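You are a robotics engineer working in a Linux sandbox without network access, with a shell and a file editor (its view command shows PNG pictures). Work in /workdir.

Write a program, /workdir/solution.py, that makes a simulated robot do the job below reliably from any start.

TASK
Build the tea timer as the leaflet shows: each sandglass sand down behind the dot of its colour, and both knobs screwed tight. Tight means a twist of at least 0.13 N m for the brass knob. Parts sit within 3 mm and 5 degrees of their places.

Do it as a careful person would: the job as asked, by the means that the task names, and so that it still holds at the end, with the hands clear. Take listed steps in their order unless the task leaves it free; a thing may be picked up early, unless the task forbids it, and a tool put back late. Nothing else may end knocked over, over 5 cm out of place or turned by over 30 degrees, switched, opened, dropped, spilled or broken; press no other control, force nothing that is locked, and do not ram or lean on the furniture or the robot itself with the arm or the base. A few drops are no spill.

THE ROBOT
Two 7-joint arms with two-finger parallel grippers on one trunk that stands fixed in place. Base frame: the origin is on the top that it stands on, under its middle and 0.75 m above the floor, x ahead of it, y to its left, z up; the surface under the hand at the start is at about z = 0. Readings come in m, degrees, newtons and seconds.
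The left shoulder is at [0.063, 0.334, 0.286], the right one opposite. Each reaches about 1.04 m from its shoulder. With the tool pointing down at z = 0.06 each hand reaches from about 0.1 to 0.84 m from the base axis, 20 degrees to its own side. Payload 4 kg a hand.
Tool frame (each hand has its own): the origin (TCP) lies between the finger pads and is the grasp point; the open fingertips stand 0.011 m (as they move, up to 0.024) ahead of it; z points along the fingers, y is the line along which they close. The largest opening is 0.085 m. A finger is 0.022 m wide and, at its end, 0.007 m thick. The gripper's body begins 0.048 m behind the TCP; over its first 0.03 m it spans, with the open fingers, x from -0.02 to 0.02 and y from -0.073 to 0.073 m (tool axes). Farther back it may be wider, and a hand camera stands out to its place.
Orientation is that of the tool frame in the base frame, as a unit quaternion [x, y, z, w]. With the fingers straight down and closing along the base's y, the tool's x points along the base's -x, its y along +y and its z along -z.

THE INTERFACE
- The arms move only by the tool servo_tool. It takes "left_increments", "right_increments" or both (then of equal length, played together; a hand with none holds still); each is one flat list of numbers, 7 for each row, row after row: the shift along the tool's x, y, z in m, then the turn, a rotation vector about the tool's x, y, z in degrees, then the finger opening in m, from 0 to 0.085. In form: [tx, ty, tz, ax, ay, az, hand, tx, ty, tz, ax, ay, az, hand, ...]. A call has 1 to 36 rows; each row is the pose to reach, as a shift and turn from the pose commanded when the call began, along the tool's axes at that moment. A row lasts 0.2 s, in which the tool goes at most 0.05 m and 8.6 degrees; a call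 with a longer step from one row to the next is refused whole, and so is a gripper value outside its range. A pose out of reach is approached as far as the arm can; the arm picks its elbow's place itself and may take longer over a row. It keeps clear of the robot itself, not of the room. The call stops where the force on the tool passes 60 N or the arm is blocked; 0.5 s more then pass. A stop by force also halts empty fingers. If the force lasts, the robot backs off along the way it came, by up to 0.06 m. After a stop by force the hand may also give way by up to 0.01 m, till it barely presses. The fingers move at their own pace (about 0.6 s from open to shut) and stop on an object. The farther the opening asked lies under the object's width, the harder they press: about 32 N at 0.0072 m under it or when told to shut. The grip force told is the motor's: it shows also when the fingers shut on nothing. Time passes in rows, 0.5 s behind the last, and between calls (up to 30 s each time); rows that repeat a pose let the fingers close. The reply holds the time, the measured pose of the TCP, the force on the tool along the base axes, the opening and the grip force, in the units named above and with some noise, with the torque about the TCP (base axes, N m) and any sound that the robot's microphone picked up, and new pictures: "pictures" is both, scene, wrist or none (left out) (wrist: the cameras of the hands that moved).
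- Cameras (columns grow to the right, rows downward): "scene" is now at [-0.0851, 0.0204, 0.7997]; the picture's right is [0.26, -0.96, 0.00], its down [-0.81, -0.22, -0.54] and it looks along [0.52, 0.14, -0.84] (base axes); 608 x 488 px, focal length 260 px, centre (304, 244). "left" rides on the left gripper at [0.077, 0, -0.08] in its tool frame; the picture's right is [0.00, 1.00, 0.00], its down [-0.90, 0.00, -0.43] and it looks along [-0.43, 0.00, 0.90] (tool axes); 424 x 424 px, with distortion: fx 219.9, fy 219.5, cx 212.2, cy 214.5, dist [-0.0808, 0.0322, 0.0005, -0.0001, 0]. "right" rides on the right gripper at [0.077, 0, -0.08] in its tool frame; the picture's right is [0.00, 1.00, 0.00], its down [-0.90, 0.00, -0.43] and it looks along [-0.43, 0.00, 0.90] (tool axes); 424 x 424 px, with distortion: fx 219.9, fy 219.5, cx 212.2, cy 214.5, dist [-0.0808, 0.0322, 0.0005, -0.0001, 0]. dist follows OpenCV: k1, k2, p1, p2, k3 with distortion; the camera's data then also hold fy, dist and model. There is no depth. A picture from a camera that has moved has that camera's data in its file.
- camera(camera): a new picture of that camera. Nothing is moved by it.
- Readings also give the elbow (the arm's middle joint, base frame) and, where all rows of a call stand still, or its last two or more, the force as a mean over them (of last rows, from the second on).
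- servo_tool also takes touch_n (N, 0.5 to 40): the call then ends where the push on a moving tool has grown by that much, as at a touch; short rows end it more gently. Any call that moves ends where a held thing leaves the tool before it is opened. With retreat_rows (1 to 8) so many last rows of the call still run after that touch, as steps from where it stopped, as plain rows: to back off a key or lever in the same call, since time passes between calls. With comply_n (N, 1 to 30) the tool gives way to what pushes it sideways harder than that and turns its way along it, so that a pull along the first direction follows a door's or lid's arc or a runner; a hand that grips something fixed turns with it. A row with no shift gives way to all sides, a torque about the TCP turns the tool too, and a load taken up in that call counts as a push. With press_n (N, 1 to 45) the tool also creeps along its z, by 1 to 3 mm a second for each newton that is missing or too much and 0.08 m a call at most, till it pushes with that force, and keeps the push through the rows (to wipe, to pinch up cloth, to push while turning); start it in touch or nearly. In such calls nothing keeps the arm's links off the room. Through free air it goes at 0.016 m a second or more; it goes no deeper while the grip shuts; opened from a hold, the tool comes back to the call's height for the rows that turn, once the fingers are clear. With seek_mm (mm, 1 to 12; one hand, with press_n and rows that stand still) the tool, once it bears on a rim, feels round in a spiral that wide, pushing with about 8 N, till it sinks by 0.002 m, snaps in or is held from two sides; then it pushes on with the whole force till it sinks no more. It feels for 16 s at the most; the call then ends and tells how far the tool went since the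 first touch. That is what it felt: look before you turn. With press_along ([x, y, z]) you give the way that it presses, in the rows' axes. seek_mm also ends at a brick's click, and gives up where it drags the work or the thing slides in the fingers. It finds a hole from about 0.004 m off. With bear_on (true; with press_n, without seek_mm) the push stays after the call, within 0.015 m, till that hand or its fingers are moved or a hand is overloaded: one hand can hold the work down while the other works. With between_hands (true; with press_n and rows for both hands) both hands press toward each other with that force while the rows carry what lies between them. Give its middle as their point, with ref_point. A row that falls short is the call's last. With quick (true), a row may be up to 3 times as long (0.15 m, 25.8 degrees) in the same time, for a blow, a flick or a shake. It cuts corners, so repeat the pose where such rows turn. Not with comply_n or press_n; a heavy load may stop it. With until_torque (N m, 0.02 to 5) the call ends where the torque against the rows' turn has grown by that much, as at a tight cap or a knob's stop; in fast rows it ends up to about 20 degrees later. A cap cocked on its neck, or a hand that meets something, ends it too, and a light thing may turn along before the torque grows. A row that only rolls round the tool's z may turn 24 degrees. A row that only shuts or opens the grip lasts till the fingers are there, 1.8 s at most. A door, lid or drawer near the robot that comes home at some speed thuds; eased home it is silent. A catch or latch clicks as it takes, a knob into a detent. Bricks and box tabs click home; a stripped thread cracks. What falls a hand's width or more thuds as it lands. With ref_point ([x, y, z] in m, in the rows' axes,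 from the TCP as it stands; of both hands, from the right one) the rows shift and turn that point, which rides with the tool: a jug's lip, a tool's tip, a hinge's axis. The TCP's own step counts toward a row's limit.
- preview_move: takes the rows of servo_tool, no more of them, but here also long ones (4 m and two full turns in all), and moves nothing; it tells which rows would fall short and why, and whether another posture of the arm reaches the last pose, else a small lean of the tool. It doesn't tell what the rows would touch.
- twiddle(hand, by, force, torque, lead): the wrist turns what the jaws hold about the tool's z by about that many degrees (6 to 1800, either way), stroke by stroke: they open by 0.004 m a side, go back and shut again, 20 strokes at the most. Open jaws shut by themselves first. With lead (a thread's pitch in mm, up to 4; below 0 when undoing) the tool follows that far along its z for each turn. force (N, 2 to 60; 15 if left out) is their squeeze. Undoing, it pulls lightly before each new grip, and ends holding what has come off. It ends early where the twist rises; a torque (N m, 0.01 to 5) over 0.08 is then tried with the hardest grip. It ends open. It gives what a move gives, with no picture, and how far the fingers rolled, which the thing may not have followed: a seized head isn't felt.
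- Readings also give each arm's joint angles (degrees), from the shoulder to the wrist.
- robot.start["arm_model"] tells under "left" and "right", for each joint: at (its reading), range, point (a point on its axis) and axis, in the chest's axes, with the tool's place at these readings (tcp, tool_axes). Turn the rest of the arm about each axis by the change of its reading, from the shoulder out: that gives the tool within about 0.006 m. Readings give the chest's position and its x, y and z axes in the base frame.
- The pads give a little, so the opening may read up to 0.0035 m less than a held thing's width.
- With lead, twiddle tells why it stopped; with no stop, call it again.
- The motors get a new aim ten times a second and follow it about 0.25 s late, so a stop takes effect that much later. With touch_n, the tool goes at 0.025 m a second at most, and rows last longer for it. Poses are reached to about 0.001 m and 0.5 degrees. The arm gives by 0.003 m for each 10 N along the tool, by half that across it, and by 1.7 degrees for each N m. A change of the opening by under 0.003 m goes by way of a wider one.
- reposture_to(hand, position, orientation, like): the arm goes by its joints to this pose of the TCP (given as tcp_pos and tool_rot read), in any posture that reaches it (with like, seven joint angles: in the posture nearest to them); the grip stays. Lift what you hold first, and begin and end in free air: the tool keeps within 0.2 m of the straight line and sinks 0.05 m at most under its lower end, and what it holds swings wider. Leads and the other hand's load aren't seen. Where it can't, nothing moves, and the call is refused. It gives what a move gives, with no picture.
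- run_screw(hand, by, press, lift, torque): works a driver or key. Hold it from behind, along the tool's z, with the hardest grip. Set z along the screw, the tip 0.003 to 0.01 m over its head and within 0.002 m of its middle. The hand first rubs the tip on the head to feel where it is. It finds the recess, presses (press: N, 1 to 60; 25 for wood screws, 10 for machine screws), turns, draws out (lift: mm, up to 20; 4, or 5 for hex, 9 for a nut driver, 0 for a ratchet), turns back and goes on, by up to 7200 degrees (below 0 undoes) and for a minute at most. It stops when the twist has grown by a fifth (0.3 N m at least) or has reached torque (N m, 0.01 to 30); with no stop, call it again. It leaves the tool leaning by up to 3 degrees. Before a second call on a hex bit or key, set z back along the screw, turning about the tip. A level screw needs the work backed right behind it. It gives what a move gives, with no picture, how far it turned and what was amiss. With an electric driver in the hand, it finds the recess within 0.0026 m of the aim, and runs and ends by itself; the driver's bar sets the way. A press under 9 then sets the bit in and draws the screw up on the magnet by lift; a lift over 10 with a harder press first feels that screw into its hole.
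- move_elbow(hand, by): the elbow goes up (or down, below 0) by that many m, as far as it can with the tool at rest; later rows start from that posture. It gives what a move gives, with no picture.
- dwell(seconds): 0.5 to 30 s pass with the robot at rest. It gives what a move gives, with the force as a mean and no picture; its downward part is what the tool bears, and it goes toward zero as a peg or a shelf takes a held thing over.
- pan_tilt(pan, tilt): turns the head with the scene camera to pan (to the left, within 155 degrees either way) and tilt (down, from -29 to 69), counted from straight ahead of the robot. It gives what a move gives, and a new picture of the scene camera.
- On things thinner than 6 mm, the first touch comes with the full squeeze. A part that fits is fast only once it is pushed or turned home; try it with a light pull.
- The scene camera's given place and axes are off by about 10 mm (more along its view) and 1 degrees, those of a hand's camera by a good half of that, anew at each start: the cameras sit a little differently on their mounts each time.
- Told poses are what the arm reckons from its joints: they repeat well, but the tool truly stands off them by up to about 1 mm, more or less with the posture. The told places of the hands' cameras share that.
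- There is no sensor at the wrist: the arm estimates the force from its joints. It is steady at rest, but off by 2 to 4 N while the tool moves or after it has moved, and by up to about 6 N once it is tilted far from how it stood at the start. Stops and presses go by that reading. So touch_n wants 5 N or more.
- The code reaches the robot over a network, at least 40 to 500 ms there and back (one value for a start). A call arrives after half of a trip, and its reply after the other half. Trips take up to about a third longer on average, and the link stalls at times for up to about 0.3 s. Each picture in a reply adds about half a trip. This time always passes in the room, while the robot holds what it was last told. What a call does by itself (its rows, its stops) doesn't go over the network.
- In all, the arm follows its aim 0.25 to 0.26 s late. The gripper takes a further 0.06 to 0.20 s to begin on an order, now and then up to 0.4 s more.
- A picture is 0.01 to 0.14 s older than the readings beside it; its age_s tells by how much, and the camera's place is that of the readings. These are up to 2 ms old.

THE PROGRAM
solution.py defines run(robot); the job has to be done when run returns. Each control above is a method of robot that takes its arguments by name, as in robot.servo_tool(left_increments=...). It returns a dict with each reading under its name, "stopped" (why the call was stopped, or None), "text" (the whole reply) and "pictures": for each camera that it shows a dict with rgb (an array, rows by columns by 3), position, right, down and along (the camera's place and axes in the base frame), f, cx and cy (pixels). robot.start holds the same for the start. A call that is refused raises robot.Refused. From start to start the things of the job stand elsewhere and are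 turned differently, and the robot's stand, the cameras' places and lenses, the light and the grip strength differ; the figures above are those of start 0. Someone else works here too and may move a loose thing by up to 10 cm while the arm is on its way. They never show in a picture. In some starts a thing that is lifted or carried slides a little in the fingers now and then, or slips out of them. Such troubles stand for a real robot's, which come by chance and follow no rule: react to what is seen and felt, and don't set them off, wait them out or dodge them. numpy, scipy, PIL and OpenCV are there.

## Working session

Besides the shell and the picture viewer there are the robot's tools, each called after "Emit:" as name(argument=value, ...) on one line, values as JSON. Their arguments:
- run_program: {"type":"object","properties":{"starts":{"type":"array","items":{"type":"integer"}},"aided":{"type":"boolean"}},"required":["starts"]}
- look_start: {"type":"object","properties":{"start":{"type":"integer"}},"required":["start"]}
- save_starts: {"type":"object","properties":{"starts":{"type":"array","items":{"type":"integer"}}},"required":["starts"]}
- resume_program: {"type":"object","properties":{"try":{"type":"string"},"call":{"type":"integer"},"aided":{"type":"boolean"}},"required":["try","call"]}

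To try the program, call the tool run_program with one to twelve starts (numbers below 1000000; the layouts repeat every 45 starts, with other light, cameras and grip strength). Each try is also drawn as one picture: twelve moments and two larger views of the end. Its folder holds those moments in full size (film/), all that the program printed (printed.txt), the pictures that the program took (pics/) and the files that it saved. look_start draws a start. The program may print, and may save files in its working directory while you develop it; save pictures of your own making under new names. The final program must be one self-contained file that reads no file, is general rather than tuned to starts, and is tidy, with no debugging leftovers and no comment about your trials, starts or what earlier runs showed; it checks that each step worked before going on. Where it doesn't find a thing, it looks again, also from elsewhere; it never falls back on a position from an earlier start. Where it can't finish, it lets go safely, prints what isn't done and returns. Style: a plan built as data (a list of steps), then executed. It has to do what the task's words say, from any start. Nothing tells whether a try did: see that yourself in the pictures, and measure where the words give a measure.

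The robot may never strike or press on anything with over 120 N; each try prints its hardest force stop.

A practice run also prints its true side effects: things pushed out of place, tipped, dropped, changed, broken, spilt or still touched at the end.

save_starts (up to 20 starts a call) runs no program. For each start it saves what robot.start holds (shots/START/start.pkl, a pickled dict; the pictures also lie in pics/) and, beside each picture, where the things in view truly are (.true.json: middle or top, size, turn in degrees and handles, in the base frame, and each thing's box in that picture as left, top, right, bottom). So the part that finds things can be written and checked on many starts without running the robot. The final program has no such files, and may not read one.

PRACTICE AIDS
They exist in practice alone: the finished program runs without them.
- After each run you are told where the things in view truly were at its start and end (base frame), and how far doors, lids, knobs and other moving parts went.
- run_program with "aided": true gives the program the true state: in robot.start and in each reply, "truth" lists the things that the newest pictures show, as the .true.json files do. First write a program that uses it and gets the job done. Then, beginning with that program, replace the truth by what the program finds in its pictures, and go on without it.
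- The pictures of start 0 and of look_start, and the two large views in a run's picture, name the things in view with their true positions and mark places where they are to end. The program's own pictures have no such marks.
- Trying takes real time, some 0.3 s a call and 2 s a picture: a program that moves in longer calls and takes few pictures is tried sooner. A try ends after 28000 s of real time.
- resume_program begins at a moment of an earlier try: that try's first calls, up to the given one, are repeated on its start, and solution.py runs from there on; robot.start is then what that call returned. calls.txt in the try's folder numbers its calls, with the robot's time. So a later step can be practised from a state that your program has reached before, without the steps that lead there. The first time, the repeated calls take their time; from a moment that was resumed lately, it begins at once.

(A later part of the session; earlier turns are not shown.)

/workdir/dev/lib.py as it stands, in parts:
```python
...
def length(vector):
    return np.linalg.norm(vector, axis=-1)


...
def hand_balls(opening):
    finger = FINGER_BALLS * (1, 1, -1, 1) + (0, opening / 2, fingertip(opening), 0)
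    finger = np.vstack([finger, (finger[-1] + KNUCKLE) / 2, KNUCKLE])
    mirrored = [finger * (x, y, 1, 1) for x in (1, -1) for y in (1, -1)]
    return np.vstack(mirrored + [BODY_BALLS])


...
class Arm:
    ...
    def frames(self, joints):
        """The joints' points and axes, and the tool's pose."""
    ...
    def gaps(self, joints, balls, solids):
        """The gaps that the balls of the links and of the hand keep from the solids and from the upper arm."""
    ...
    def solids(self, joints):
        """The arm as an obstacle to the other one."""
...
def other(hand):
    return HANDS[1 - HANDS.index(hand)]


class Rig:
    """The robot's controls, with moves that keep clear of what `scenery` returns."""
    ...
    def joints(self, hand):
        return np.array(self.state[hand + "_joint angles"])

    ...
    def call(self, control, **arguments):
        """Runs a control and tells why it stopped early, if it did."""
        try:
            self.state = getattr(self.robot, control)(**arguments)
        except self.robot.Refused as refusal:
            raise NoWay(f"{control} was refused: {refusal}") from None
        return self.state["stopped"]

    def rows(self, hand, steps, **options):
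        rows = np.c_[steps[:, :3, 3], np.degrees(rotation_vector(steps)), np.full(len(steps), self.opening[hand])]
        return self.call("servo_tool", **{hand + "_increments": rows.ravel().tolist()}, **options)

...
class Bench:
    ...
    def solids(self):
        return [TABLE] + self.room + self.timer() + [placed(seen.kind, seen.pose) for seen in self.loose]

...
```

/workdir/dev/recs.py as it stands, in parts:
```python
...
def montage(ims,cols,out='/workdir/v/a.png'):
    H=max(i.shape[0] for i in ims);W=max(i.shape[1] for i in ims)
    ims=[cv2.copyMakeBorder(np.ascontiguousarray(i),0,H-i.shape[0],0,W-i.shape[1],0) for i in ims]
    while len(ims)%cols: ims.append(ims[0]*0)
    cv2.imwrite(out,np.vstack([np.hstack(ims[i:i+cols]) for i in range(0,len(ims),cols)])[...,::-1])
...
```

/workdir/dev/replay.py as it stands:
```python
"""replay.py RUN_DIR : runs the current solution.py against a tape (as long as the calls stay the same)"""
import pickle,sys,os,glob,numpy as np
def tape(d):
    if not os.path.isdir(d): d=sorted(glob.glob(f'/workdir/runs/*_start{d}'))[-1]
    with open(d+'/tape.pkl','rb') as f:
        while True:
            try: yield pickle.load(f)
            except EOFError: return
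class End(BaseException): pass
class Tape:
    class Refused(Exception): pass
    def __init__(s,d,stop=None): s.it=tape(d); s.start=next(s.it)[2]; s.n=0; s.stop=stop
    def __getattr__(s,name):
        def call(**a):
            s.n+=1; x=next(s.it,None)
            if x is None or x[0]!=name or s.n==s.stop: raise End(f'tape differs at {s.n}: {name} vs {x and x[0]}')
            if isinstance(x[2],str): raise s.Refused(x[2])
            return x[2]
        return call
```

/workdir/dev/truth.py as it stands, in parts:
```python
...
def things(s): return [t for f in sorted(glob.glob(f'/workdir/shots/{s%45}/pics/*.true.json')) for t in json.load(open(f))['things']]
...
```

```bash
cd /workdir && cat src/70_job.py
```

```text
# ---------------------------------------------------------------- the job

HOVER = 0.06          # the hand comes and goes along its own axis, from this far back
LIFT = 0.07
OVERHEAD = 0.155      # parts are carried in with their lower end this high
SQUEEZE = 0.009       # the opening asked for lies this much under a part's width
TIGHT = 0.2           # N m
PITCH = 0.001

# A part in the fingers: the hand, its kind and its pose in the tool frame.
Held = namedtuple("Held", "hand kind pose")
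# A way to pick a part up, with the opening of the fingers as they come.
Pick = namedtuple("Pick", "cost hand way opening")


def upright(kind, pose):
    """The same pose of a round part with its x pointing up, as far as it can."""
    return pose if kind is PLATE else along(pose[:3, 3], pose[:3, 2])


def covering(kind, pose):
    """Balls round a held part, in the tool frame."""
    points = points_mm(range(-75, 76, 15), (-9, 9), [0]) if kind is PLATE else kind.solid.half * np.linspace(-0.8, 0.8, 7)[:, None]
    return np.c_[carry(pose, points), np.full(len(points), 0.015)]


class Job:
    def __init__(self, robot, plan):
        self.bench = Bench(robot, [step.seat.kind for step in plan if step.action is Job.build])
        self.rig = self.bench.rig
        self.held = None
        self.last_place = None

    def survey(self, _):
        self.bench.survey()
        self.last_place = self.bench.foot[:3, 3]

    # ---- picking

    def way_down(self, hand, kind, in_hand, goals, solids):
        """The best way to set a part down at one of the goals and to leave it there."""
        goals = (np.array(goals)[:, None] @ turn(Z, kind.spins)).reshape(-1, 4, 4)
        if abs(goals[0, 2, 2]) < 0.5:
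            goals = goals[np.abs(goals[:, 2, 1]) < 0.1]
        tools = goals @ np.linalg.inv(in_hand)
        on_timer = distance(goals[0, :3, 3] * (1, 1, 0), self.bench.timer()) <= 0
        rise = OVERHEAD - lowest(kind, goals[0]) if on_timer else LIFT
        return self.rig.easiest(hand, tools, [raised(tools, rise), backed(tools, HOVER)], hand_balls(kind.width + 0.007), solids)

    def way_up(self, hand, part, grasp, solids):
        """The best way to pick a part up with this grasp."""
        kind = part.kind
        tools = upright(kind, part.pose) @ turn(Z, kind.spins) @ grasp.pose
        if abs(part.pose[2, 2]) < 0.9:
            tools = tools[np.abs(tools[:, 2, 1]) < 0.1]
        best = Pick(np.inf, hand, OUT_OF_REACH, 0)
        for extra, opening in ((0, kind.width + 0.018), (1.5, kind.width + 0.008)):
            if extra < best.cost - 1:
                way = self.rig.easiest(hand, tools, [backed(tools, HOVER), raised(tools, LIFT)], hand_balls(opening), solids)
                best = min(best, Pick(way.cost + extra, hand, way, opening), key=lambda pick: pick.cost)
        return best

    def choose(self, part, goals, shunned=()):
        """The best pick that also lets the part be set down at one of the goals."""
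        best, loose = Pick(np.inf, None, OUT_OF_REACH, 0), self.bench.loose
        self.bench.forget(part)
        solids = {hand: self.rig.obstacles(hand, alone=True) for hand in HANDS}
        self.bench.loose = loose
        for grasp, hand in itertools.product(sorted(part.kind.grasps, key=lambda grasp: grasp.cost), HANDS):
            if grasp.cost + 1 < best.cost:
                pick = self.way_up(hand, part, grasp, solids[hand])
                cost = pick.cost + grasp.cost
                if cost < best.cost:
                    cost += 3 * sum(np.allclose(pick.way.pose, pose, atol=0.1) for pose in shunned)
                    cost += self.way_down(hand, part.kind, np.linalg.inv(grasp.pose), goals, solids[hand]).cost
                    best = min(best, pick._replace(cost=cost), key=lambda pick: pick.cost)
        return best

    def pick(self, part, views, pick):
        rig, bench, hand, kind = self.rig, self.bench, pick.hand, part.kind
        rig.park(other(hand))
        rig.grip(hand, pick.opening)
        rig.travel(hand, pick.way.ends[0])
        bench.forget(part)
        self.last_place = part.pose[:3, 3]
        view, solids = bench.snap(hand), bench.solids()
        if fit(kind.pieces, part.pose, [view], (2, 2, 1, 0.3, 0.3, 1), solids, spans=(3, 2)).support < 0.3:
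            raise Trouble(f"the {kind.name} is no longer where it was seen")
        again = fit(kind.pieces, part.pose, views + [view], (2, 2, 2, 0.01, 0.01, 0.01), solids, spans=(3, 2, 2))
        tool = shift(again.pose[:3, 3] - part.pose[:3, 3]) @ pick.way.pose
        bench.loose.append(part)
        rig.slide(hand, backed(tool, 0.04))
        if rig.slide(hand, tool, 0.003, touch_n=7) and length(rig.pose(hand)[:3, 3] - tool[:3, 3]) > 0.009:
            rig.slide(hand, backed(tool, HOVER))
            raise Trouble(f"the fingers met something on their way to the {kind.name}")
        if abs(rig.grip(hand, kind.width - SQUEEZE) - kind.width) > 0.004:
            rig.grip(hand, pick.opening)
            rig.slide(hand, backed(tool, HOVER))
            raise Trouble(f"the fingers did not close on the {kind.name}")
        bench.forget(part)
        bench.unused.remove(kind)
        self.hold(hand, kind, np.linalg.inv(rig.pose(hand)) @ upright(kind, again.pose))
        rig.slide(hand, raised(rig.pose(hand), 0.02), 0.004)
        rig.slide(hand, raised(rig.pose(hand), LIFT - 0.02))
        self.check_grip()

    def hold(self, hand, kind, pose):
        self.held = Held(hand, kind, pose)
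        self.rig.load[hand] = covering(kind, pose)

    def let_go(self):
        """Opens the fingers just clear of the part and draws the hand back."""
        hand, kind, pose = self.held
        self.last_place = (self.rig.pose(hand) @ pose)[:3, 3]
        self.held, self.rig.load[hand] = None, NOTHING
        self.bench.unused.append(kind)
        self.rig.grip(hand, kind.width + 0.007)
        self.rig.slide(hand, backed(self.rig.pose(hand), HOVER), 0.008)

    def check_grip(self):
        hand, kind, pose = self.held
        if self.rig.state[hand + "_opening"] < kind.width - 0.006:
            self.last_place = (self.rig.pose(hand) @ pose)[:3, 3]
            self.held, self.rig.load[hand] = None, NOTHING
            self.bench.unused.append(kind)
            raise Trouble(f"the {kind.name} slipped out of the fingers")

    # ---- placing

    def gauge(self, seat):
        """Measures the held part against the timer, with the cameras of both hands."""
        bench, (hand, kind, pose) = self.bench, self.held
        tool = self.rig.pose(hand)
        views, screens = [bench.snap(name) for name in HANDS], [placed(kind, tool @ pose)]
        if not bench.track_foot(views, screens):
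            raise FootMoved("the foot is no longer where it was seen")
        for view in views:
            bench.anchor(view, bench.seat_pose(seat._replace(height=seat.entry))[:3, 3], screens)
        sway = 1 if kind is KNOB else 4
        found = fit(kind.pieces, tool @ pose, views, (4, 1.5, 4, 0.2, sway, 0.2), bench.timer(), tool, sway=0.2)
        if found.support < SURE:
            starts = [tool @ shift(Z * slid) @ turn(Y, swung) @ pose for slid in (0, 0.008) for swung in (-40, -25, -12, 0, 12, 25, 40)]
            wide = max((fit(kind.pieces, start, views, (8, 1.5, 8, 0.2, 10, 0.2), bench.timer(), tool, sway=0.2)
                        for start in starts), key=lambda found: found.support)
            found = wide if wide.support > found.support + 0.1 else found
        if found.support > 0.3:
            self.hold(hand, kind, np.linalg.inv(tool) @ found.pose)
        return views

    def aim(self, seat, height):
        """The tool's pose that holds the part straight over its seat, its middle at this height."""
        hand, kind, pose = self.held
        part, goal = self.rig.pose(hand) @ pose, self.bench.seat_pose(seat._replace(height=height))
        spin_now = np.degrees(rotation_vector(np.linalg.inv(goal) @ part))[2]
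        return goal @ turn(Z, 180 * np.round(spin_now / 180) if kind is PLATE else spin_now) @ np.linalg.inv(pose)

    def height(self):
        return (self.rig.pose(self.held.hand) @ self.held.pose)[2, 3]

    def align(self, seat):
        """Brings the part over its entry, till a fresh look has next to nothing to correct."""
        hand = self.held.hand
        for _ in range(4):
            self.rig.slide(hand, self.aim(seat, seat.entry + 0.007), 0.012)
            self.check_grip()
            before = self.aim(seat, seat.entry)
            self.gauge(seat)
            if length(self.aim(seat, seat.entry)[:3, 3] - before[:3, 3]) < 0.0015:
                return

    def lower(self, seat):
        """Lowers the part by touch, slowly where it enters and where it comes to sit. True if it sits."""
        hand = self.held.hand
        for height, stride in ((seat.entry - 0.004, 0.001), (seat.height + 0.004, 0.003), (seat.height - 0.003, 0.001)):
            if height < self.height() and self.rig.slide(hand, self.aim(seat, height), stride, touch_n=6):
                break
        self.check_grip()
        return self.height() < seat.height + 0.0025

    def press(self, **options):
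        hand = self.held.hand
        self.rig.hold_still(hand, press_n=8, press_along=(-self.rig.pose(hand)[2, :3]).tolist(), **options)
        self.check_grip()

    def insert(self, seat):
        rig, bench, (hand, kind, pose) = self.rig, self.bench, self.held
        rig.park(other(hand))
        way = self.way_down(hand, kind, pose, [bench.seat_pose(seat)], rig.obstacles(hand))
        if not np.isfinite(way.cost):
            raise NoWay(f"the {kind.name} cannot be brought to its seat as it is held")
        rig.travel(hand, way.ends[0])
        self.check_grip()
        target = bench.seat_pose(seat)[:3, 3] * (1, 1, 0) + Z * (lowest(kind, shift(Z * seat.entry)) + 0.01)
        reserved = [solid for joints in (way.joints, way.ends[1]) for solid in rig.arms[hand].solids(joints)]
        own_ray = unit(target - (way.pose @ CAMERA_AIM)[:3, 3])
        row = [bench.foot[:3, :3] @ (0, side, -0.5) for side in (1, -1)]
        rig.face(other(hand), target, 0.2, [own_ray, *row], (45, 60, 72), reserved)
        views = self.gauge(seat)
        if np.mean([kind.sign(kind, rig.pose(hand) @ self.held.pose, view, []) for view in views]) < -0.3:
            self.hold(hand, kind, self.held.pose @ turn(X, 180))
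            raise NoWay(f"the {kind.name} is the wrong way up")
        rig.slide(hand, self.aim(seat, self.height()), 0.005)
        for attempt in range(4):
            self.align(seat)
            if self.lower(seat):
                return
            self.press(**({"seek_mm": 1 + attempt} if attempt else {}))
            if self.height() < seat.entry - 0.004 and self.lower(seat):
                return
        rig.slide(hand, raised(rig.pose(hand), OVERHEAD - lowest(kind, rig.pose(hand) @ self.held.pose)), 0.005)
        raise Trouble(f"the {kind.name} does not go in")

    def seated(self, seat, views):
        """Where the views show the part of a seat, and whether that is its place."""
        bench = self.bench
        bench.track_foot(views, [placed(seat.kind, bench.seat_pose(seat))])
        goal = bench.seat_pose(seat)
        solids = [solid for solid in bench.timer() if length(solid.pose[:3, 3] - goal[:3, 3]) > 0.008]
        lean = 0.5 if seat.kind in (KNOB, PLATE) else 3
        pose, support = fit(seat.kind.pieces, goal, views, (2, 2, 2, lean, lean, 1), solids)
        off = pose[:3, 3] - goal[:3, 3]
        return support > 0.35 and length(off[:2]) < 0.003 and abs(off[2]) < 0.0035 and angle(pose[:3, 2], Z) < 5, pose

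    def verify(self, seat):
        """Looks whether the part sits, and once more from other sides before it says no."""
        bench = self.bench
        good, pose = self.seated(seat, [bench.snap(hand) for hand in HANDS])
        if not good:
            good, pose = self.seated(seat, bench.inspect(bench.seat_pose(seat)[:3, 3], 0.2))
        if not good:
            bench.loose.append(Sighting(seat.kind, pose, 0.0))
            raise Trouble(f"the {seat.kind.name} does not sit in its place")
        bench.unused.remove(seat.kind)
        bench.built[seat[:2]] = seat

    def resting_poses(self, kind, tilt):
        """Free places on the table beside the foot for a part that leans by this much."""
        rests = [turn(X, tilt) if tilt else np.eye(4)] if tilt != 90 else [turn(Z, bearing) @ turn(Y, -90) for bearing in range(0, 360, 45)]
        spots = [self.bench.foot @ shift((x, y, 0)) for x in (-0.085, 0.085) for y in (0, 0.05, -0.05)]
        poses = np.array([spot @ raised(rest, -lowest(kind, rest)) for spot in spots for rest in rests])
        solids = self.rig.stand + self.bench.solids()[1:]
        return poses[distance(carry(poses, np.vstack([piece.points for piece in kind.pieces])), solids).min(-1) > 0.012]

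    def set_down(self, goals):
        """Puts the held part on the table at one of the goals."""
        rig, (hand, kind, pose) = self.rig, self.held
        rig.park(other(hand))
        way = self.way_down(hand, kind, pose, goals, rig.obstacles(hand)) if len(goals) else OUT_OF_REACH
        if not np.isfinite(way.cost):
            raise NoWay(f"there is no place to put the {kind.name} down")
        rig.travel(hand, way.ends[0])
        self.check_grip()
        rig.slide(hand, raised(way.pose, 0.025))
        rig.slide(hand, raised(way.pose, -0.01), 0.0015, touch_n=6)
        self.check_grip()
        self.bench.loose.append(Sighting(kind, rig.pose(hand) @ pose, 0.0))
        self.let_go()

    def put_aside(self):
        kind = self.held.kind
        for tilt in {PLATE: (0,), KNOB: (0, 90, 180)}.get(kind, (90,)):
            with contextlib.suppress(NoWay):
                return self.set_down(self.resting_poses(kind, tilt))
        raise NoWay(f"there is no place to put the {kind.name} down")

    def fetch(self, seat):
        """Gets a part into a hand that can bring it to its seat, setting it down on the way if need be."""
        kind = seat.kind
        for _ in range(3):
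            part, views = self.bench.locate(kind, self.last_place)
            pick = self.choose(part, [self.bench.seat_pose(seat)])
            if np.isfinite(pick.cost) and (kind is not KNOB or part.pose[2, 2] > 0.9):
                return self.pick(part, views, pick)
            for tilt in {PLATE: (0,), KNOB: (0, 90)}.get(kind, (90,)):
                goals = self.resting_poses(kind, tilt)
                pick = self.choose(part, goals) if len(goals) else pick._replace(cost=np.inf)
                if np.isfinite(pick.cost):
                    self.pick(part, views, pick)
                    self.set_down(goals)
                    break
            else:
                break
        raise Trouble(f"no hand can take the {kind.name} as it lies")

    def build(self, seat):
        try:
            self.fetch(seat)
            try:
                self.insert(seat)
            except FootMoved:
                self.rig.slide(self.held.hand, raised(self.rig.pose(self.held.hand), 0.3 - self.height()))
                self.rig.park(self.held.hand)
                self.bench.find_foot(other(self.held.hand))
                self.insert(seat)
        except Trouble:
            if self.held:
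                self.check_grip()
                self.put_aside()
            raise
        self.let_go()
        self.verify(seat)

    # ---- screwing

    def tighten(self, seat):
        rig, bench = self.rig, self.bench
        grasp, opening = min(KNOB.grasps, key=lambda grasp: grasp.cost).pose, KNOB.width + 0.012

        def tools_at(height):
            return bench.seat_pose(seat._replace(height=height)) @ turn(Z, KNOB.spins) @ grasp

        tools = tools_at(seat.height)
        others = [solid for solid in bench.solids() if length(solid.pose[:3, 3] - bench.seat_pose(seat)[:3, 3]) > 0.008]
        ways = {hand: rig.easiest(hand, tools, [backed(tools, HOVER), tools @ turn(Z, 170)], hand_balls(opening),
                                  rig.stand + others + rig.arms[other(hand)].solids(rig.parked[other(hand)])) for hand in HANDS}
        hand = min(HANDS, key=lambda name: ways[name].cost)
        if not np.isfinite(ways[hand].cost):
            raise NoWay("no hand can turn the knob")
        spin_index = np.argmin(np.abs(tools - ways[hand].pose).max((1, 2)))
        rig.park(other(hand))
        rig.grip(hand, opening)
        rig.travel(hand, ways[hand].ends[0])
        turns = 0.0
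        while True:
            height = max(bench.built[seat[:2]].height - turns * PITCH, seat.height)
            turns_before = turns
            knob = bench.seat_pose(seat._replace(height=height))
            view = bench.snap(hand)
            if not bench.track_foot([view]):
                rig.park(hand)
                bench.find_foot(hand)
                raise Trouble("the foot is no longer where it was seen")
            rig.slide(hand, backed(tools_at(height)[spin_index], 0.025))
            rig.slide(hand, tools_at(height)[spin_index], 0.003, touch_n=7)
            stopped = rig.call("twiddle", hand=hand, by=720, force=15, torque=TIGHT, lead=PITCH / MM)
            turns += rig.state["fingers rolled"] / 360
            rig.opening[hand] = rig.state[hand + "_opening"]
            rig.slide(hand, backed(rig.pose(hand), 0.025))
            rig.slide(hand, backed(tools_at(height)[spin_index], HOVER))
            if stopped or turns > 10:
                break
        if not stopped or "torque asked for" not in stopped:
            raise Trouble(f"the knob does not come tight: {stopped}")
        bench.built[seat[:2]] = seat

    def finish(self, _):
        for hand in HANDS:
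            self.rig.park(hand)
```

```bash
cd /workdir && head -70 runs/011_start2/log.txt | cut -c1-220; ls runs/011_start2 runs/011_start2/film | head -40
```

```text
[15 t48] calib left [-3.8  0.3  6.9] [0.4 0.1 0.2] [293.9   0.1   0. ] 0.82
[25 t79] calib right [-0.8  2.4  1.8] [0.1 0.4 0.4] [295.6   0.1  -0.1] 0.86
[32 t99] review 3 
[42 t128] review 3 
[49 t148] review 3 
[55 t159] review 3 top plate 0.93 err[-0.1 -0.8 -0.3] tilt 0/0 | green sandglass 0.86 err[-2.8 -0.4 -1. ] tilt 0/0 | brass knob 0.82 err[-0.3 -1.1 -1.3] tilt 0/0 | pillar 0.75 err[0.2 0.  0.3] tilt 0/0
[63 t181] review 3 red sandglass 0.95 err[-2.   0.2  0.4] tilt 0/0 | green sandglass 0.90 err[-1.1  0.1  0. ] tilt 0/0 | yellow sandglass 0.80 err[-2.7  0.9 -0.4] tilt 0/0
[63 t181] choose green sandglass [280.9 137.1  48. ] right 0.4 lean 0 open 0.041999999999999996
[72 t208] picked right open 0.0238 grip 20.4 in hand [-0.1  0.4 48.6]
[74 t213] no view left
[76 t213]   foot [295.8  -0.3  -0.1] 0.2 0.53
[76 t213]   gauge 0.05 in hand [-2.8  0.3 51.4] [ -0.3   0.  -57.3] off [  0.3  -2.  134.4] err[ 1.  -2.3 -2.2] tilt 0/0
[80 t219]   foot [295.7  -0.6  -0.1] 0.2 0.61
[80 t219]   gauge 0.06 in hand [-2.8 -0.1 51.4] [ -0.1   0.  -57.3] off [ 0.5 -0.3 12.5] err[ 1.1 -1.9 -2.1] tilt 0/1
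[82 t226]   lower True -2.9 F [-1.  -1.7  0. ] at [295.4  39.4  63.6]
[86 t230]   foot [295.7  -0.3  -0.1] 0.2 0.6
[86 t230] seated True 0.73 [-0.2 -0.2 -1.2] err[ 0.4 -1.5 -0.8] tilt 1/0
[93 t247] review 3 yellow sandglass 0.86 err[-1.  -0.2  0.7] tilt 0/0
[93 t247] choose yellow sandglass [333.  244.8  56.7] right 1.4 lean 20 open 0.041999999999999996
[102 t269] picked right open 0.0241 grip 19.9 in hand [-12.7   0.4  48.9]
[104 t278] no view left
[106 t278]   foot [296.2  -0.6  -0.1] 0.3 0.46
[106 t278]   gauge 0.08 in hand [-30.4  -0.6  46.8] [ 40.3  -0.3 -40.7] off [ -4.4  17.3 132. ] err[-3.2 17.7 -3.6] tilt 25/1
[110 t285]   foot [296.    1.   -0.1] 0.1 0.57
[110 t285]   gauge 0.11 in hand [-12.3   0.3  53.4] [ 24.1  -0.3 -52. ] off [  2.8 -19.3  20.1] err[ 0.9 -2.3 -2.5] tilt 20/24
[113 t289]   foot [295.9   0.4  -0.1] 0.2 0.62
[113 t289]   gauge 0.06 in hand [-34.   -0.7  57.7] [ 38.3  -0.3 -42.6] off [-2.1 18.5 -1.4] err[ -1.2  16.9 -15.9] tilt 17/5
[116 t292]   foot [296.    1.1  -0.1] 0.3 0.53
[116 t292]   gauge 0.05 in hand [-19.9   0.2  68.4] [ 24.3  -0.4 -51.9] off [  2.2 -18.1  14.5] err[  2.2  -6.9 -19.1] tilt 17/22
[119 t296]   foot [295.6   0.7  -0.1] 0.3 0.58
[119 t296]   gauge 0.05 in hand [-42.9  -0.7  62.2] [ 43.3  -0.3 -37.5] off [-3.2 23.8  9. ] err[ -1.5  22.5 -23.6] tilt 24/5
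[121 t303]   lower True -3.0 F [2.8 0.1 3.9] at [296.1   0.4  63.5]
[125 t308]   foot [296.    0.4  -0.1] 0.2 0.49
[125 t308] seated False 0.0 [0. 0. 0.] err[ 68.1 115.5  54.4] tilt 0/90
[125 t308] RAISE verify the right arm has no free way
[125 t308] RAISE fetch the right arm has no free way
[125 t308] RAISE fetch the right arm has no free way
[125 t308] RAISE fetch the right arm has no free way
[133 t335] review 3 yellow sandglass 0.87 err[-0.8 -0.5  0.1] tilt 89/90 | pillar 0.49 err[-121.   -19.2  -43.7] tilt 79/0
[141 t359] review 3 yellow sandglass 0.81 err[ 0.2 -0.3 -0.2] tilt 91/90 | brass knob 0.75 err[ 2.3 -2.7 -3. ] tilt 0/0
[141 t359] choose yellow sandglass [ 228.2 -115.3   11.8] left 3.0 lean 35 open 0.041999999999999996
[144 t373] RAISE pick the left arm has no free way
[144 t373] RAISE fetch the left arm has no free way
[151 t394] review 3 red sandglass 0.98 err[-0.7 -0.2  0.2] tilt 0/0
[151 t394] choose red sandglass [247.3 266.8  57.2] right 1.4 lean 20 open 0.041999999999999996
[161 t419] picked right open 0.0241 grip 20.1 in hand [-10.9   0.5  49. ]
[163 t428] no view left
[165 t428]   foot [296.    0.4  -0.1] 0.2 0.26
[165 t428] RAISE gauge the foot is no longer where it was seen
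[165 t428] RAISE insert the foot is no longer where it was seen
[174 t454]   foot [293.9   0.2  -0.1] 0.6 0.58
[176 t465] no view left
[178 t465]   foot [293.9   0.2  -0.1] 0.6 0.26
[178 t465] RAISE gauge the foot is no longer where it was seen
[178 t465] RAISE insert the foot is no longer where it was seen
[178 t465] RAISE set_down there is no place to put the red sandglass down
[178 t465] no view right
[188 t493] review 3 yellow sandglass 0.97 err[-1.1  0.6  1. ] tilt 90/90
[188 t493] choose yellow sandglass [ 226.9 -114.4   13. ] left 2.9 lean 35 open 0.041999999999999996
[188 t493] RAISE pick the left arm has no free way
[188 t493] RAISE fetch the left arm has no free way
[190 t501] RAISE set_down there is no place to put the red sandglass down
[196 t512] review 3 
[202 t524] review 3 
[211 t546] review 3 
[221 t573] review 3 
[227 t585] review 3 
[233 t604] review 3 
[240 t618] review 3 
[246 t629] review 3 
runs/011_start2:
calls.txt
film
film.png
log.txt
pics
printed.txt
solution.py
tape.pkl

runs/011_start2/film:
00_0s.png
01_33s.png
02_69s.png
03_117s.png
04_150s.png
05_190s.png
06_239s.png
07_301s.png
08_386s.png
09_532s.png
10_668s.png
11_804s.png
```

```bash
cd /workdir && head -50 runs/011_start29/log.txt | cut -c1-220; cat dev/vt.py dev/recs.py dev/truth.py dev/fake.py build.py
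```

```text
[15 t41] calib left [ 4.8  5.1 13.5] [ 0.8 -0.1 -0.2] [294.2  -0.8   0. ] 0.7
[26 t71] calib right [ 5.   3.5 -4.1] [0.9 0.4 0.5] [295.1   0.9  -0.1] 0.81
[33 t88] review 3 
[41 t107] review 3 
[48 t123] review 3 
[54 t132] review 3 green sandglass 0.84 err[-0.8  0.1 -0.8] tilt 0/0
[60 t142] review 3 red sandglass 1.03 err[-1.3 -0.3  0.3] tilt 0/0 | green sandglass 0.87 err[ 0.1 -0.5  0.7] tilt 0/0 | yellow sandglass 0.73 err[-0.6  0.2  0.6] tilt 0/0
[60 t142] choose green sandglass [329.1 205.5  57.7] right 1.3 lean 20 open 0.041999999999999996
[69 t161] picked right open 0.0236 grip 20.3 in hand [-11.1  -0.2  49. ]
[71 t167] no view left
[73 t167]   foot [295.1   0.9  -0.1] -0.0 0.44
[73 t167] RAISE gauge the foot is no longer where it was seen
[73 t167] RAISE insert the foot is no longer where it was seen
[82 t186]   foot [294.3  -0.6  -0.1] 0.1 0.69
[85 t196] no view left
[87 t196]   foot [294.3  -0.6  -0.1] 0.1 0.4
[87 t196] RAISE gauge the foot is no longer where it was seen
[87 t196] RAISE insert the foot is no longer where it was seen
[87 t196] RAISE set_down there is no place to put the green sandglass down
[95 t212] review 3 yellow sandglass 0.74 err[-1.  -0.5  0.8] tilt 0/0
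[95 t212] choose yellow sandglass [390.  274.5  57.8] left 1.3 lean 0 open 0.041999999999999996
[103 t228] picked left open 0.0239 grip 24.1 in hand [-0.1  0.3 49.5]
[104 t236] no view right
[106 t236]   foot [294.3  -0.6  -0.1] 0.1 0.43
[106 t236] RAISE gauge the foot is no longer where it was seen
[106 t236] RAISE insert the foot is no longer where it was seen
[114 t255]   foot [295.    1.3  -0.1] 0.1 0.67
[117 t270] no view right
[119 t270]   foot [295.    1.3  -0.1] 0.1 0.43
[119 t270] RAISE gauge the foot is no longer where it was seen
[119 t270] RAISE insert the foot is no longer where it was seen
[119 t270] RAISE set_down there is no place to put the yellow sandglass down
[119 t270] no view left
[125 t281] REFUSED reposture_to it found no way there; nothing moved
[125 t281] RAISE call reposture_to was refused: it found no way there; nothing moved
[127 t285] REFUSED reposture_to it found no way there; nothing moved
[127 t285] RAISE call reposture_to was refused: it found no way there; nothing moved
[132 t301] REFUSED reposture_to it found no way there; nothing moved
[132 t301] RAISE call reposture_to was refused: it found no way there; nothing moved
[135 t309] review 3 red sandglass 0.79 err[-1.2  0.8 -0.6] tilt 0/0
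[135 t309] choose red sandglass [284.8 282.8  56.4] right 1.3 lean 20 open 0.041999999999999996
[143 t324] picked right open 0.0236 grip 20.3 in hand [-12.4  -0.3  48.9]
[145 t333] no view left
[147 t333]   foot [295.    1.3  -0.1] 0.1 0.18
[147 t333] RAISE gauge the foot is no longer where it was seen
[147 t333] RAISE insert the foot is no longer where it was seen
[156 t358]   foot [294.3  -0.7  -0.1] -0.1 0.65
[158 t371] no view left
[160 t371]   foot [294.3  -0.7  -0.1] -0.1 0.15
[160 t371] RAISE gauge the foot is no longer where it was seen
from lib import *
from recs import *
import truth,time
np.set_printoptions(precision=3,suppress=True,linewidth=200)
STARTS=(0,1,4,9,17,19,22,25,26,37,39,44)
def toolpose(st,h): return shift(st[h+'_tcp_pos'])@spin(Rotation.from_quat(st[h+'_tool_rot']).as_rotvec())
def mkview(r,L):
    h=r['hand']; v=View(r['pic'],L[h],[(toolpose(r['state'],h),r['state'][h+'_opening'])]); v.tool=toolpose(r['state'],h); v.rec=r; return v
def views(s,run='010',L=None):
    L=L or {h:np.zeros(6) for h in(*HANDS,'scene')}
    return L,{(r['hand'],r['name']):mkview(r,L) for r in rec(s,run) if r['hand']!='scene'}
def overlay(v,pieces,pose,size=50,sc=4,solids=(),at=None):
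    c=v.project((pose[:3,3] if at is None else at)[None])[0].round().astype(int); o=c-size
    M=np.array([[sc,0,-o[0]*sc+sc/2-.5],[0,sc,-o[1]*sc+sc/2-.5]]); im=gam(cv2.warpAffine(v.rec['pic']['rgb'],M,(2*size*sc,2*size*sc),flags=cv2.INTER_CUBIC),0.55)
    for pts,n,col in outline(v,pieces,pose,solids):
        px=v.project(carry(pose,pts)); e,w=find_edges(v,px,n,col,2)
        for p,q,k in zip(px,e,w):
            cv2.circle(im,tuple((M@np.r_[p,1]).round().astype(int)),1,(0,255,255) if k>0.3 and length(p-q)<1.2 else (255,0,255),-1)
    return im[::-1,::-1]
def calibrated(s,say=False):
    L,V=views(s); F=truth.foot(s); feet={}
    b=max((spot_foot(V[h,'first0'],np.array([0.28,0]),0.25) for h in HANDS),key=lambda b:b[0])
    for h in HANDS:
        f=calibrate([v for k,v in V.items() if k[0]==h and k[1][:4]=='foot'],b[1],b[2]); feet[h]=f.pose
        if say: print(s,h,round(b[0],2),(L[h][:3]*1000).round(1),np.degrees(L[h][3:]).round(2),((f.pose[:3,3]-F)*1000).round(1),np.degrees(rotation_vector(f.pose))[2].round(2),round(f.support,2))
    for v in V.values(): v.mask_fingers()
    return L,V,feet,b[2]
import pickle,cv2,numpy as np,glob
def rec(s,run='*'): return pickle.load(open(sorted(glob.glob(f'/workdir/runs/{run}_start{s}/rec.pkl'))[0],'rb'))
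def gam(im,g=0.65): return (255*(np.clip(im,0,255)/255.)**g).astype(np.uint8)
def montage(ims,cols,out='/workdir/v/a.png'):
    H=max(i.shape[0] for i in ims);W=max(i.shape[1] for i in ims)
    ims=[cv2.copyMakeBorder(np.ascontiguousarray(i),0,H-i.shape[0],0,W-i.shape[1],0) for i in ims]
    while len(ims)%cols: ims.append(ims[0]*0)
    cv2.imwrite(out,np.vstack([np.hstack(ims[i:i+cols]) for i in range(0,len(ims),cols)])[...,::-1])
def lab(im,t):
    im=np.ascontiguousarray(im); cv2.putText(im,str(t),(3,14),0,0.5,(255,255,255),1); return im
import json,pickle,numpy as np,glob
def things(s): return [t for f in sorted(glob.glob(f'/workdir/shots/{s%45}/pics/*.true.json')) for t in json.load(open(f))['things']]
def foot(s):
    for n,o in(('electric kettle',(0.216,-0.14)),('kettle lid',(0.211,-0.172)),('tea timer leaflet',(0.387,0.155)),('water bottle',(0.405,0.473))):
        for t in things(s):
            if t['name']==n: return np.array([t['centre'][0]-o[0],t['centre'][1]-o[1],0])
    for t in things(s):
        if t['name']=='stoneware cup':
            for fx in(0.245,0.295):
                for fy in(-0.1,-0.05,0,0.05,0.1):
                    for ox in(0.174,0.275):
                        for oy in(-0.013,0.075):
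                            if np.hypot(t['centre'][0]-fx-ox,t['centre'][1]-fy-oy)<0.004: return np.array([fx,fy,0])
    print('??',s,[(t['name'],t['centre']) for t in things(s)][8:]); return np.zeros(3)
if __name__=='__main__':
    seen={}
    for s in range(45):
        F=foot(s); print(s,np.round(F[:2],3),end='; ')
        for t in things(s):
            if not any(k in t['name'] for k in('sandglass','pillar','plate','knob','board')):
                seen.setdefault((t['name'],tuple(np.round(np.array(t['centre'])-F,2)+0),tuple(t.get('size',())),t.get('yaw')),set()).add(s)
    print()
    for k,v in sorted(seen.items(),key=lambda kv:kv[0][0]): print(k[0],[float(x) for x in k[1]],k[2],k[3],len(v))
"""kinematic stand-in for the robot, for offline checks"""
import pickle,numpy as np,sys
sys.path.insert(0,'/workdir'); import truth
import solution as S
from scipy.spatial.transform import Rotation
class Fake:
    class Refused(Exception): pass
    def __init__(s,n):
        s.start=pickle.load(open(f'/workdir/shots/{n}/start.pkl','rb')); s.start['truth']=truth.things(n)
        s.st=dict(s.start); s.arms={h:S.Arm(h,s.start) for h in S.HANDS}; s.calls=0
    def put(s,h,q):
        T=s.arms[h].frames(q)[2]; s.st=dict(s.st); s.calls+=1
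        s.st.update({h+'_joint angles':list(q),h+'_tcp_pos':list(T[:3,3]),h+'_tool_rot':list(Rotation.from_matrix(T[:3,:3]).as_quat()),'stopped':None}); return s.st
    def reposture_to(s,hand,position,orientation,like):
        s.st['time_s']+=np.abs(np.array(like)-s.st[hand+'_joint angles']).max()/20+.7; return s.put(hand,np.array(like))
    def servo_tool(s,**a):
        h='left' if 'left_increments' in a else 'right'; r=np.array(a[h+'_increments']).reshape(-1,7); q=np.array(s.st[h+'_joint angles'])
        P=s.arms[h].frames(q)[2]@S.nudge(np.c_[r[:,:3],np.radians(r[:,3:6])]); s.st['time_s']+=.2*len(r)+.7; s.st[h+'_opening']=r[-1,6]
        return s.put(h,s.arms[h].follow(q,P)[-1])
    def camera(s,camera): return {'pictures':s.start['pictures']}
if __name__=='__main__':
    import os; os.chdir('/tmp')
    for n in sys.argv[1:]: print('==',n); f=Fake(int(n)); S.run(f); print(f.calls)
#!/usr/bin/env python
"""build.py [extra files...]: concatenates src/*.py (and dev extras) into solution.py"""
import glob,sys,os
os.chdir(os.path.dirname(os.path.abspath(__file__)))
lib=''.join(open(f).read() for f in sorted(glob.glob('src/*.py'))).rstrip()+'\n'
open('dev/lib.py','w').write(lib)
open('solution.py','w').write(lib+''.join('\n\n'+open(f).read() for f in sys.argv[1:]))
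print(len(lib.splitlines()),'lines')
```

```bash
cd /workdir && cat > dev/pics.py <<'E'
"""pics.py START call... : montage of the pictures of these calls"""
import sys; from replay import tape; from recs import *
want=[int(a) for a in sys.argv[2:]]; ims=[]
for n,x in enumerate(tape(sys.argv[1])):
    if n in want and not isinstance(x[2],str):
        for k,p in (x[2].get('pictures') or {}).items(): ims.append(lab(gam(p['rgb'])[::-1,::-1] if k!='scene' else gam(p['rgb']),f'{n} {k}'))
    if n>=max(want): break
montage(ims,min(3,len(ims)))
E
cd dev && python pics.py 2 75 76 80 106 110 165
```

```text
(no output)
```

View /workdir/v/a.png

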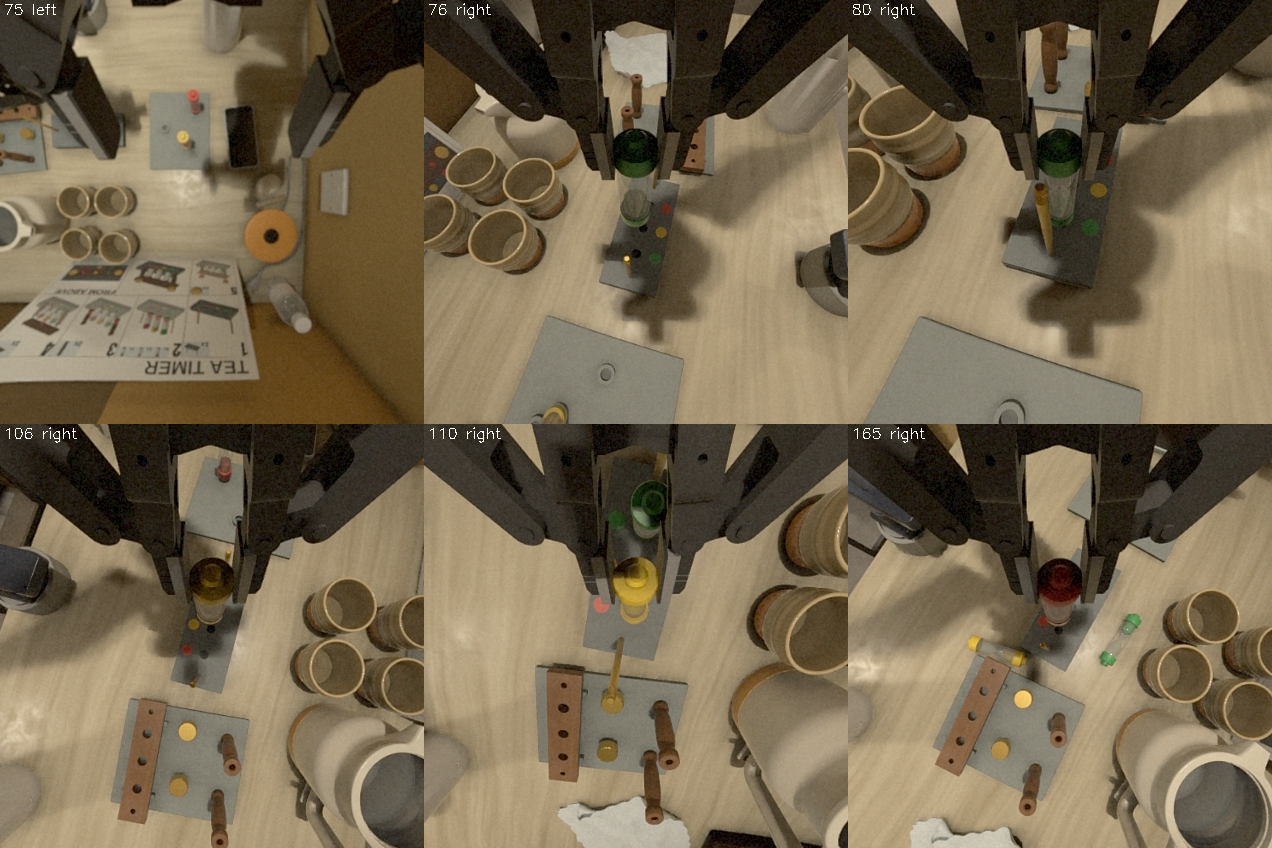

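```bash
cd /workdir/dev && cat > t21.py <<'E'
import numpy as np,truth
from replay import tape
np.set_printoptions(precision=2,suppress=True,linewidth=200)
tl={}
for s in range(45):
    for t in {(t['name'],tuple(t['centre']),t.get('tilt')) for t in truth.things(s)}:
        if any(k in t[0] for k in('sandglass','knob','pillar','plate')): tl.setdefault((t[0].split()[-1],t[2]),set()).add(s)
for k in sorted(tl,key=str): print(k,sorted(tl[k]) if len(tl[k])<25 else len(tl[k]))
st=None;k=0
for n,x in enumerate(tape('29')):
    if isinstance(x[2],str):
        h=x[1]['hand']; print(n,h,np.array(st[h+'_joint angles']).round(),'->',np.array(x[1]['like']).round(),np.array(st[h+'_tcp_pos']),np.array(x[1]['position']),'other',np.array(st[('left' if h=='right' else 'right')+'_tcp_pos'])); k+=1
        if k>7: break
    elif 'left_tcp_pos' in x[2]: st=x[2]
print(st.keys() if 0 else '', next(tape('29'))[2]['arm_model']['left']['range'])
E
python t21.py; cat t20.py
```

```text
('board', 0) [2, 8, 9, 13, 14, 21, 31, 34, 35, 39, 40, 41, 42]
('knob', 0) 45
('knob', 6) [22]
('knob', 90) [4, 21, 26, 31, 41]
('pillar', 0) 45
('plate', 0) 45
('sandglass', 0) 45
('sandglass', 100) [25]
('sandglass', 68) [17]
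('sandglass', 69) [26]
('sandglass', 78) [33]
('sandglass', 82) [44]
('sandglass', 83) [15]
('sandglass', 88) [0]
('sandglass', 89) [9]
('sandglass', 90) [3, 5, 11, 19, 20, 21, 22, 24, 25, 30, 37, 38, 40]
('sandglass', 96) [1]
('sandglass', 97) [39]
125 right [ 49.  38.   3.  86. -48.  57.  36.] -> [ 59.  13.   8. 126. -83.  -7. 105.] [0.3  0.21 0.19] [0.4  0.04 0.23] other [0.42 0.3  0.46]
127 right [59. 21. -4. 99. 12. 26. 16.] -> [ 70.   4. -11. 111.  69.  -4.  -2.] [0.35 0.19 0.27] [0.14 0.26 0.45] other [0.42 0.3  0.46]
132 right [ 59.  30. -11. 107. -60. -31. -24.] -> [ 76.  32.  -0. 115. -77. -13. 130.] [0.43 0.24 0.28] [0.27 0.21 0.13] other [0.42 0.3  0.46]
226 right [ 66.  31. -28. 109.  58.  71. -16.] -> [  34.    1.    1.   90.  -10.   71. -151.] [0.29 0.03 0.19] [ 0.38 -0.06  0.41] other [0.42 0.3  0.46]
227 right [ 66.  31. -28. 109.  58.  71. -16.] -> [  48.   -6.   -1.  112.    7.   48. -130.] [0.29 0.03 0.19] [ 0.34 -0.06  0.34] other [0.42 0.3  0.46]
310 left [71. -3. 10. 95.  0. 96.  6.] -> [117. -12.  20. 132. -21.  94. 150.] [0.18 0.11 0.39] [-0.06  0.32  0.31] other [ 0.42 -0.3   0.46]
343 right [ 66.  31. -28. 109.  57.  71. -16.] -> [  34.    1.    1.   90.  -10.   71. -151.] [0.29 0.03 0.19] [ 0.38 -0.06  0.41] other [0.42 0.3  0.46]
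344 right [ 66.  31. -28. 109.  57.  71. -16.] -> [  48.   -6.   -1.  112.    7.   48. -130.] [0.29 0.03 0.19] [ 0.34 -0.06  0.34] other [0.42 0.3  0.46]
 [[-175.0, 175.0], [-126.0, 126.0], [-175.0, 175.0], [2.0, 145.0], [-175.0, 175.0], [-117.0, 117.0], [-175.0, 175.0]]
"""offline: is there a direct pick for every part of every layout?"""
from lib import *
import sys,pickle,truth,time
np.set_printoptions(precision=2,suppress=True,linewidth=200)
class R:
    class Refused(Exception): pass
def tpose(t):
    if t['name']=='walnut top plate': return shift(t['centre'])@turn(Z,t['yaw'])
    if t['tilt']<10: return shift(t['centre'])
    return None
KN={'turned pillar':PILLAR,'walnut top plate':PLATE,'brass knob':KNOB,**{k.name:k for k in GLASSES.values()}}
for s in map(int,sys.argv[1:]):
    r=R(); r.start=pickle.load(open(f'/workdir/shots/{s}/start.pkl','rb')); job=Job(r,PLAN); b=job.bench; rig=job.rig
    b.foot=shift(truth.foot(s)); b.colours=GLASS_COLOURS; b.room=surroundings(b.foot)
    for h in HANDS:
        pose = shift((0.42, 0.9 * rig.arms[h].shoulder[1], 0.46)) @ turn(Y, 150) @ turn(Z, 180)
        rig.parked[h]=rig.reach(h,pose,[],hand_balls(.085),rig.stand+b.solids()).joints
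    T=[]
    for t in truth.things(s):
        if t['name'] in KN and not any(length(np.array(t['centre'])-u['centre'])<0.005 for u in T): T.append(t)
    for t in T: b.loose.append(Sighting(KN[t['name']],tpose(t) if tpose(t) is not None else shift(t['centre'])@turn(Z,t['yaw']+90)@turn(Y,90),t))
    o=[]; t0=time.time()
    for st in PLAN:
        if st.action is not Job.build: continue
        part=[p for p in b.loose if p.kind is st.seat.kind][0]; t=part.merit
        if tpose(t) is not None: alts=[part]
        elif part.kind is KNOB: alts=[]
        else: alts=[part._replace(pose=shift(t['centre'])@turn(Z,t['yaw']+d)@turn(Y,t['tilt'])) for d in(90,-90)]
        b.forget(part); res=[]
        for a in alts:
            p=job.choose(a,[b.seat_pose(st.seat)])
            res.append('--' if p.hand is None else f"{p.hand[0]}{angle(p.way.pose[:3,2],-a.pose[:3,2]):.0f}:{p.cost:.1f}")
        o.append(t['name'][:2]+' '+'/'.join(res)); b.built[st.seat[:2]]=st.seat
    print(s,' | '.join(o),round(time.time()-t0),flush=True)
```

```bash
cd /workdir/dev && cat > t22.py <<'E'
from lib import *
from replay import tape
import sys
np.set_printoptions(precision=2,suppress=True,linewidth=200)
class R:
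    class Refused(Exception): pass
for d in sys.argv[1:]:
  it=tape(d); r=R(); r.start=next(it)[2]; rig=Rig(r,lambda:[]); rows=[]
  for n,x in enumerate(it,1):
    if x[0]=='reposture_to':
        h=x[1]['hand']; a=rig.arms[h]; q0=rig.joints(h); q1=np.array(x[1]['like']); line=np.linspace(q0,q1,30); b=hand_balls(rig.state[h+'_opening'])
        g=[a.gaps(line,b,s) for s in(rig.stand[:3]+rig.stand[4:],rig.stand[3:4],rig.arms[other(h)].solids(rig.joints(other(h))),[])]
        tr=a.frames(line)[2][:,:3,3]; L=np.linspace(tr[0],tr[-1],30)
        rows.append((n,isinstance(x[2],str),*[v.min() for v in g],length(tr-L).max(),min(tr[0,2],tr[-1,2])-tr[:,2].min(),np.abs(line[:,5]).min(),abs(q1[5]),np.abs(q1-q0).max(), 0 if isinstance(x[2],str) else np.abs(np.array(x[2][h+'_joint angles'])-q1).max()))
    if not isinstance(x[2],str) and 'left_tcp_pos' in x[2]: rig.state=x[2]
  A=np.array(rows,float); ok=A[A[:,1]==0]; print(d,len(ok),'stand head other own stray sink minj6 j6 span miss'); print(np.percentile(ok[:,2:],[0,1,5,50,95,100],axis=0)); print(A[A[:,1]==1][:14,[0,*range(2,11)]])
E
python t22.py 29 2
```

```text
29 785 stand head other own stray sink minj6 j6 span miss
[[  0.01   0.01   0.02   0.02   0.     0.     0.13   1.65   2.74   0.07]
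 [  0.02   0.02   0.03   0.04   0.     0.    32.04  36.76   7.64   0.12]
 [  0.03   0.04   0.05   0.07   0.     0.    50.12  55.85   9.34   0.2 ]
 [  0.05   0.11   0.12   0.15   0.02   0.    73.01  77.4   49.89   1.23]
 [  0.05   0.18   0.18   0.19   0.06   0.01  84.24  95.6  119.18   4.85]
 [  0.05   0.2    0.2    0.22   0.11   0.03  99.8  105.72 195.09  20.07]]
[[125.     0.05   0.12   0.05   0.18   0.07   0.     0.02   6.64  68.96]
 [127.     0.05   0.1    0.04   0.22   0.05   0.     0.29   3.91  57.63]
 [132.     0.05   0.08   0.05   0.21   0.01   0.    12.81  12.81 154.74]
 [226.     0.05   0.1    0.13   0.19   0.05   0.    70.7   70.77 135.03]
 [227.     0.05   0.1    0.13   0.19   0.03   0.    47.97  47.97 114.13]
 [310.     0.02   0.02   0.02   0.02   0.05   0.    94.09  94.09 144.88]
 [343.     0.05   0.11   0.12   0.19   0.05   0.    70.77  70.77 135.03]
 [344.     0.05   0.11   0.12   0.19   0.03   0.    47.97  47.97 114.13]
 [396.     0.05   0.1    0.1    0.1    0.08   0.    78.4   78.4  151.29]
 [397.     0.05   0.09   0.09   0.09   0.09   0.    79.9   85.11 146.32]
 [463.     0.05   0.1    0.12   0.19   0.05   0.    70.77  70.77 135.33]
 [464.     0.05   0.1    0.12   0.19   0.03   0.    47.97  47.97 114.43]
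 [516.     0.05   0.1    0.1    0.1    0.08   0.    78.4   78.4  151.69]
 [517.     0.05   0.09   0.09   0.09   0.09   0.    79.7   85.11 146.72]]
2 158 stand head other own stray sink minj6 j6 span miss
[[  0.02   0.03   0.03   0.03   0.     0.    30.45  30.45   2.73   0.08]
 [  0.02   0.03   0.03   0.04   0.     0.    33.24  35.72   7.36   0.11]
 [  0.03   0.06   0.03   0.09   0.     0.    40.37  47.86   9.68   0.18]
 [  0.05   0.12   0.13   0.17   0.02   0.    66.7   73.75  50.68   1.1 ]
 [  0.05   0.18   0.19   0.2    0.08   0.01  84.7   97.22 131.74   3.27]
 [  0.05   0.19   0.2    0.22   0.11   0.03 102.03 105.97 193.71 128.52]]
[[277.     0.02   0.02   0.02   0.02   0.02   0.01  77.    98.17  61.93]]
```

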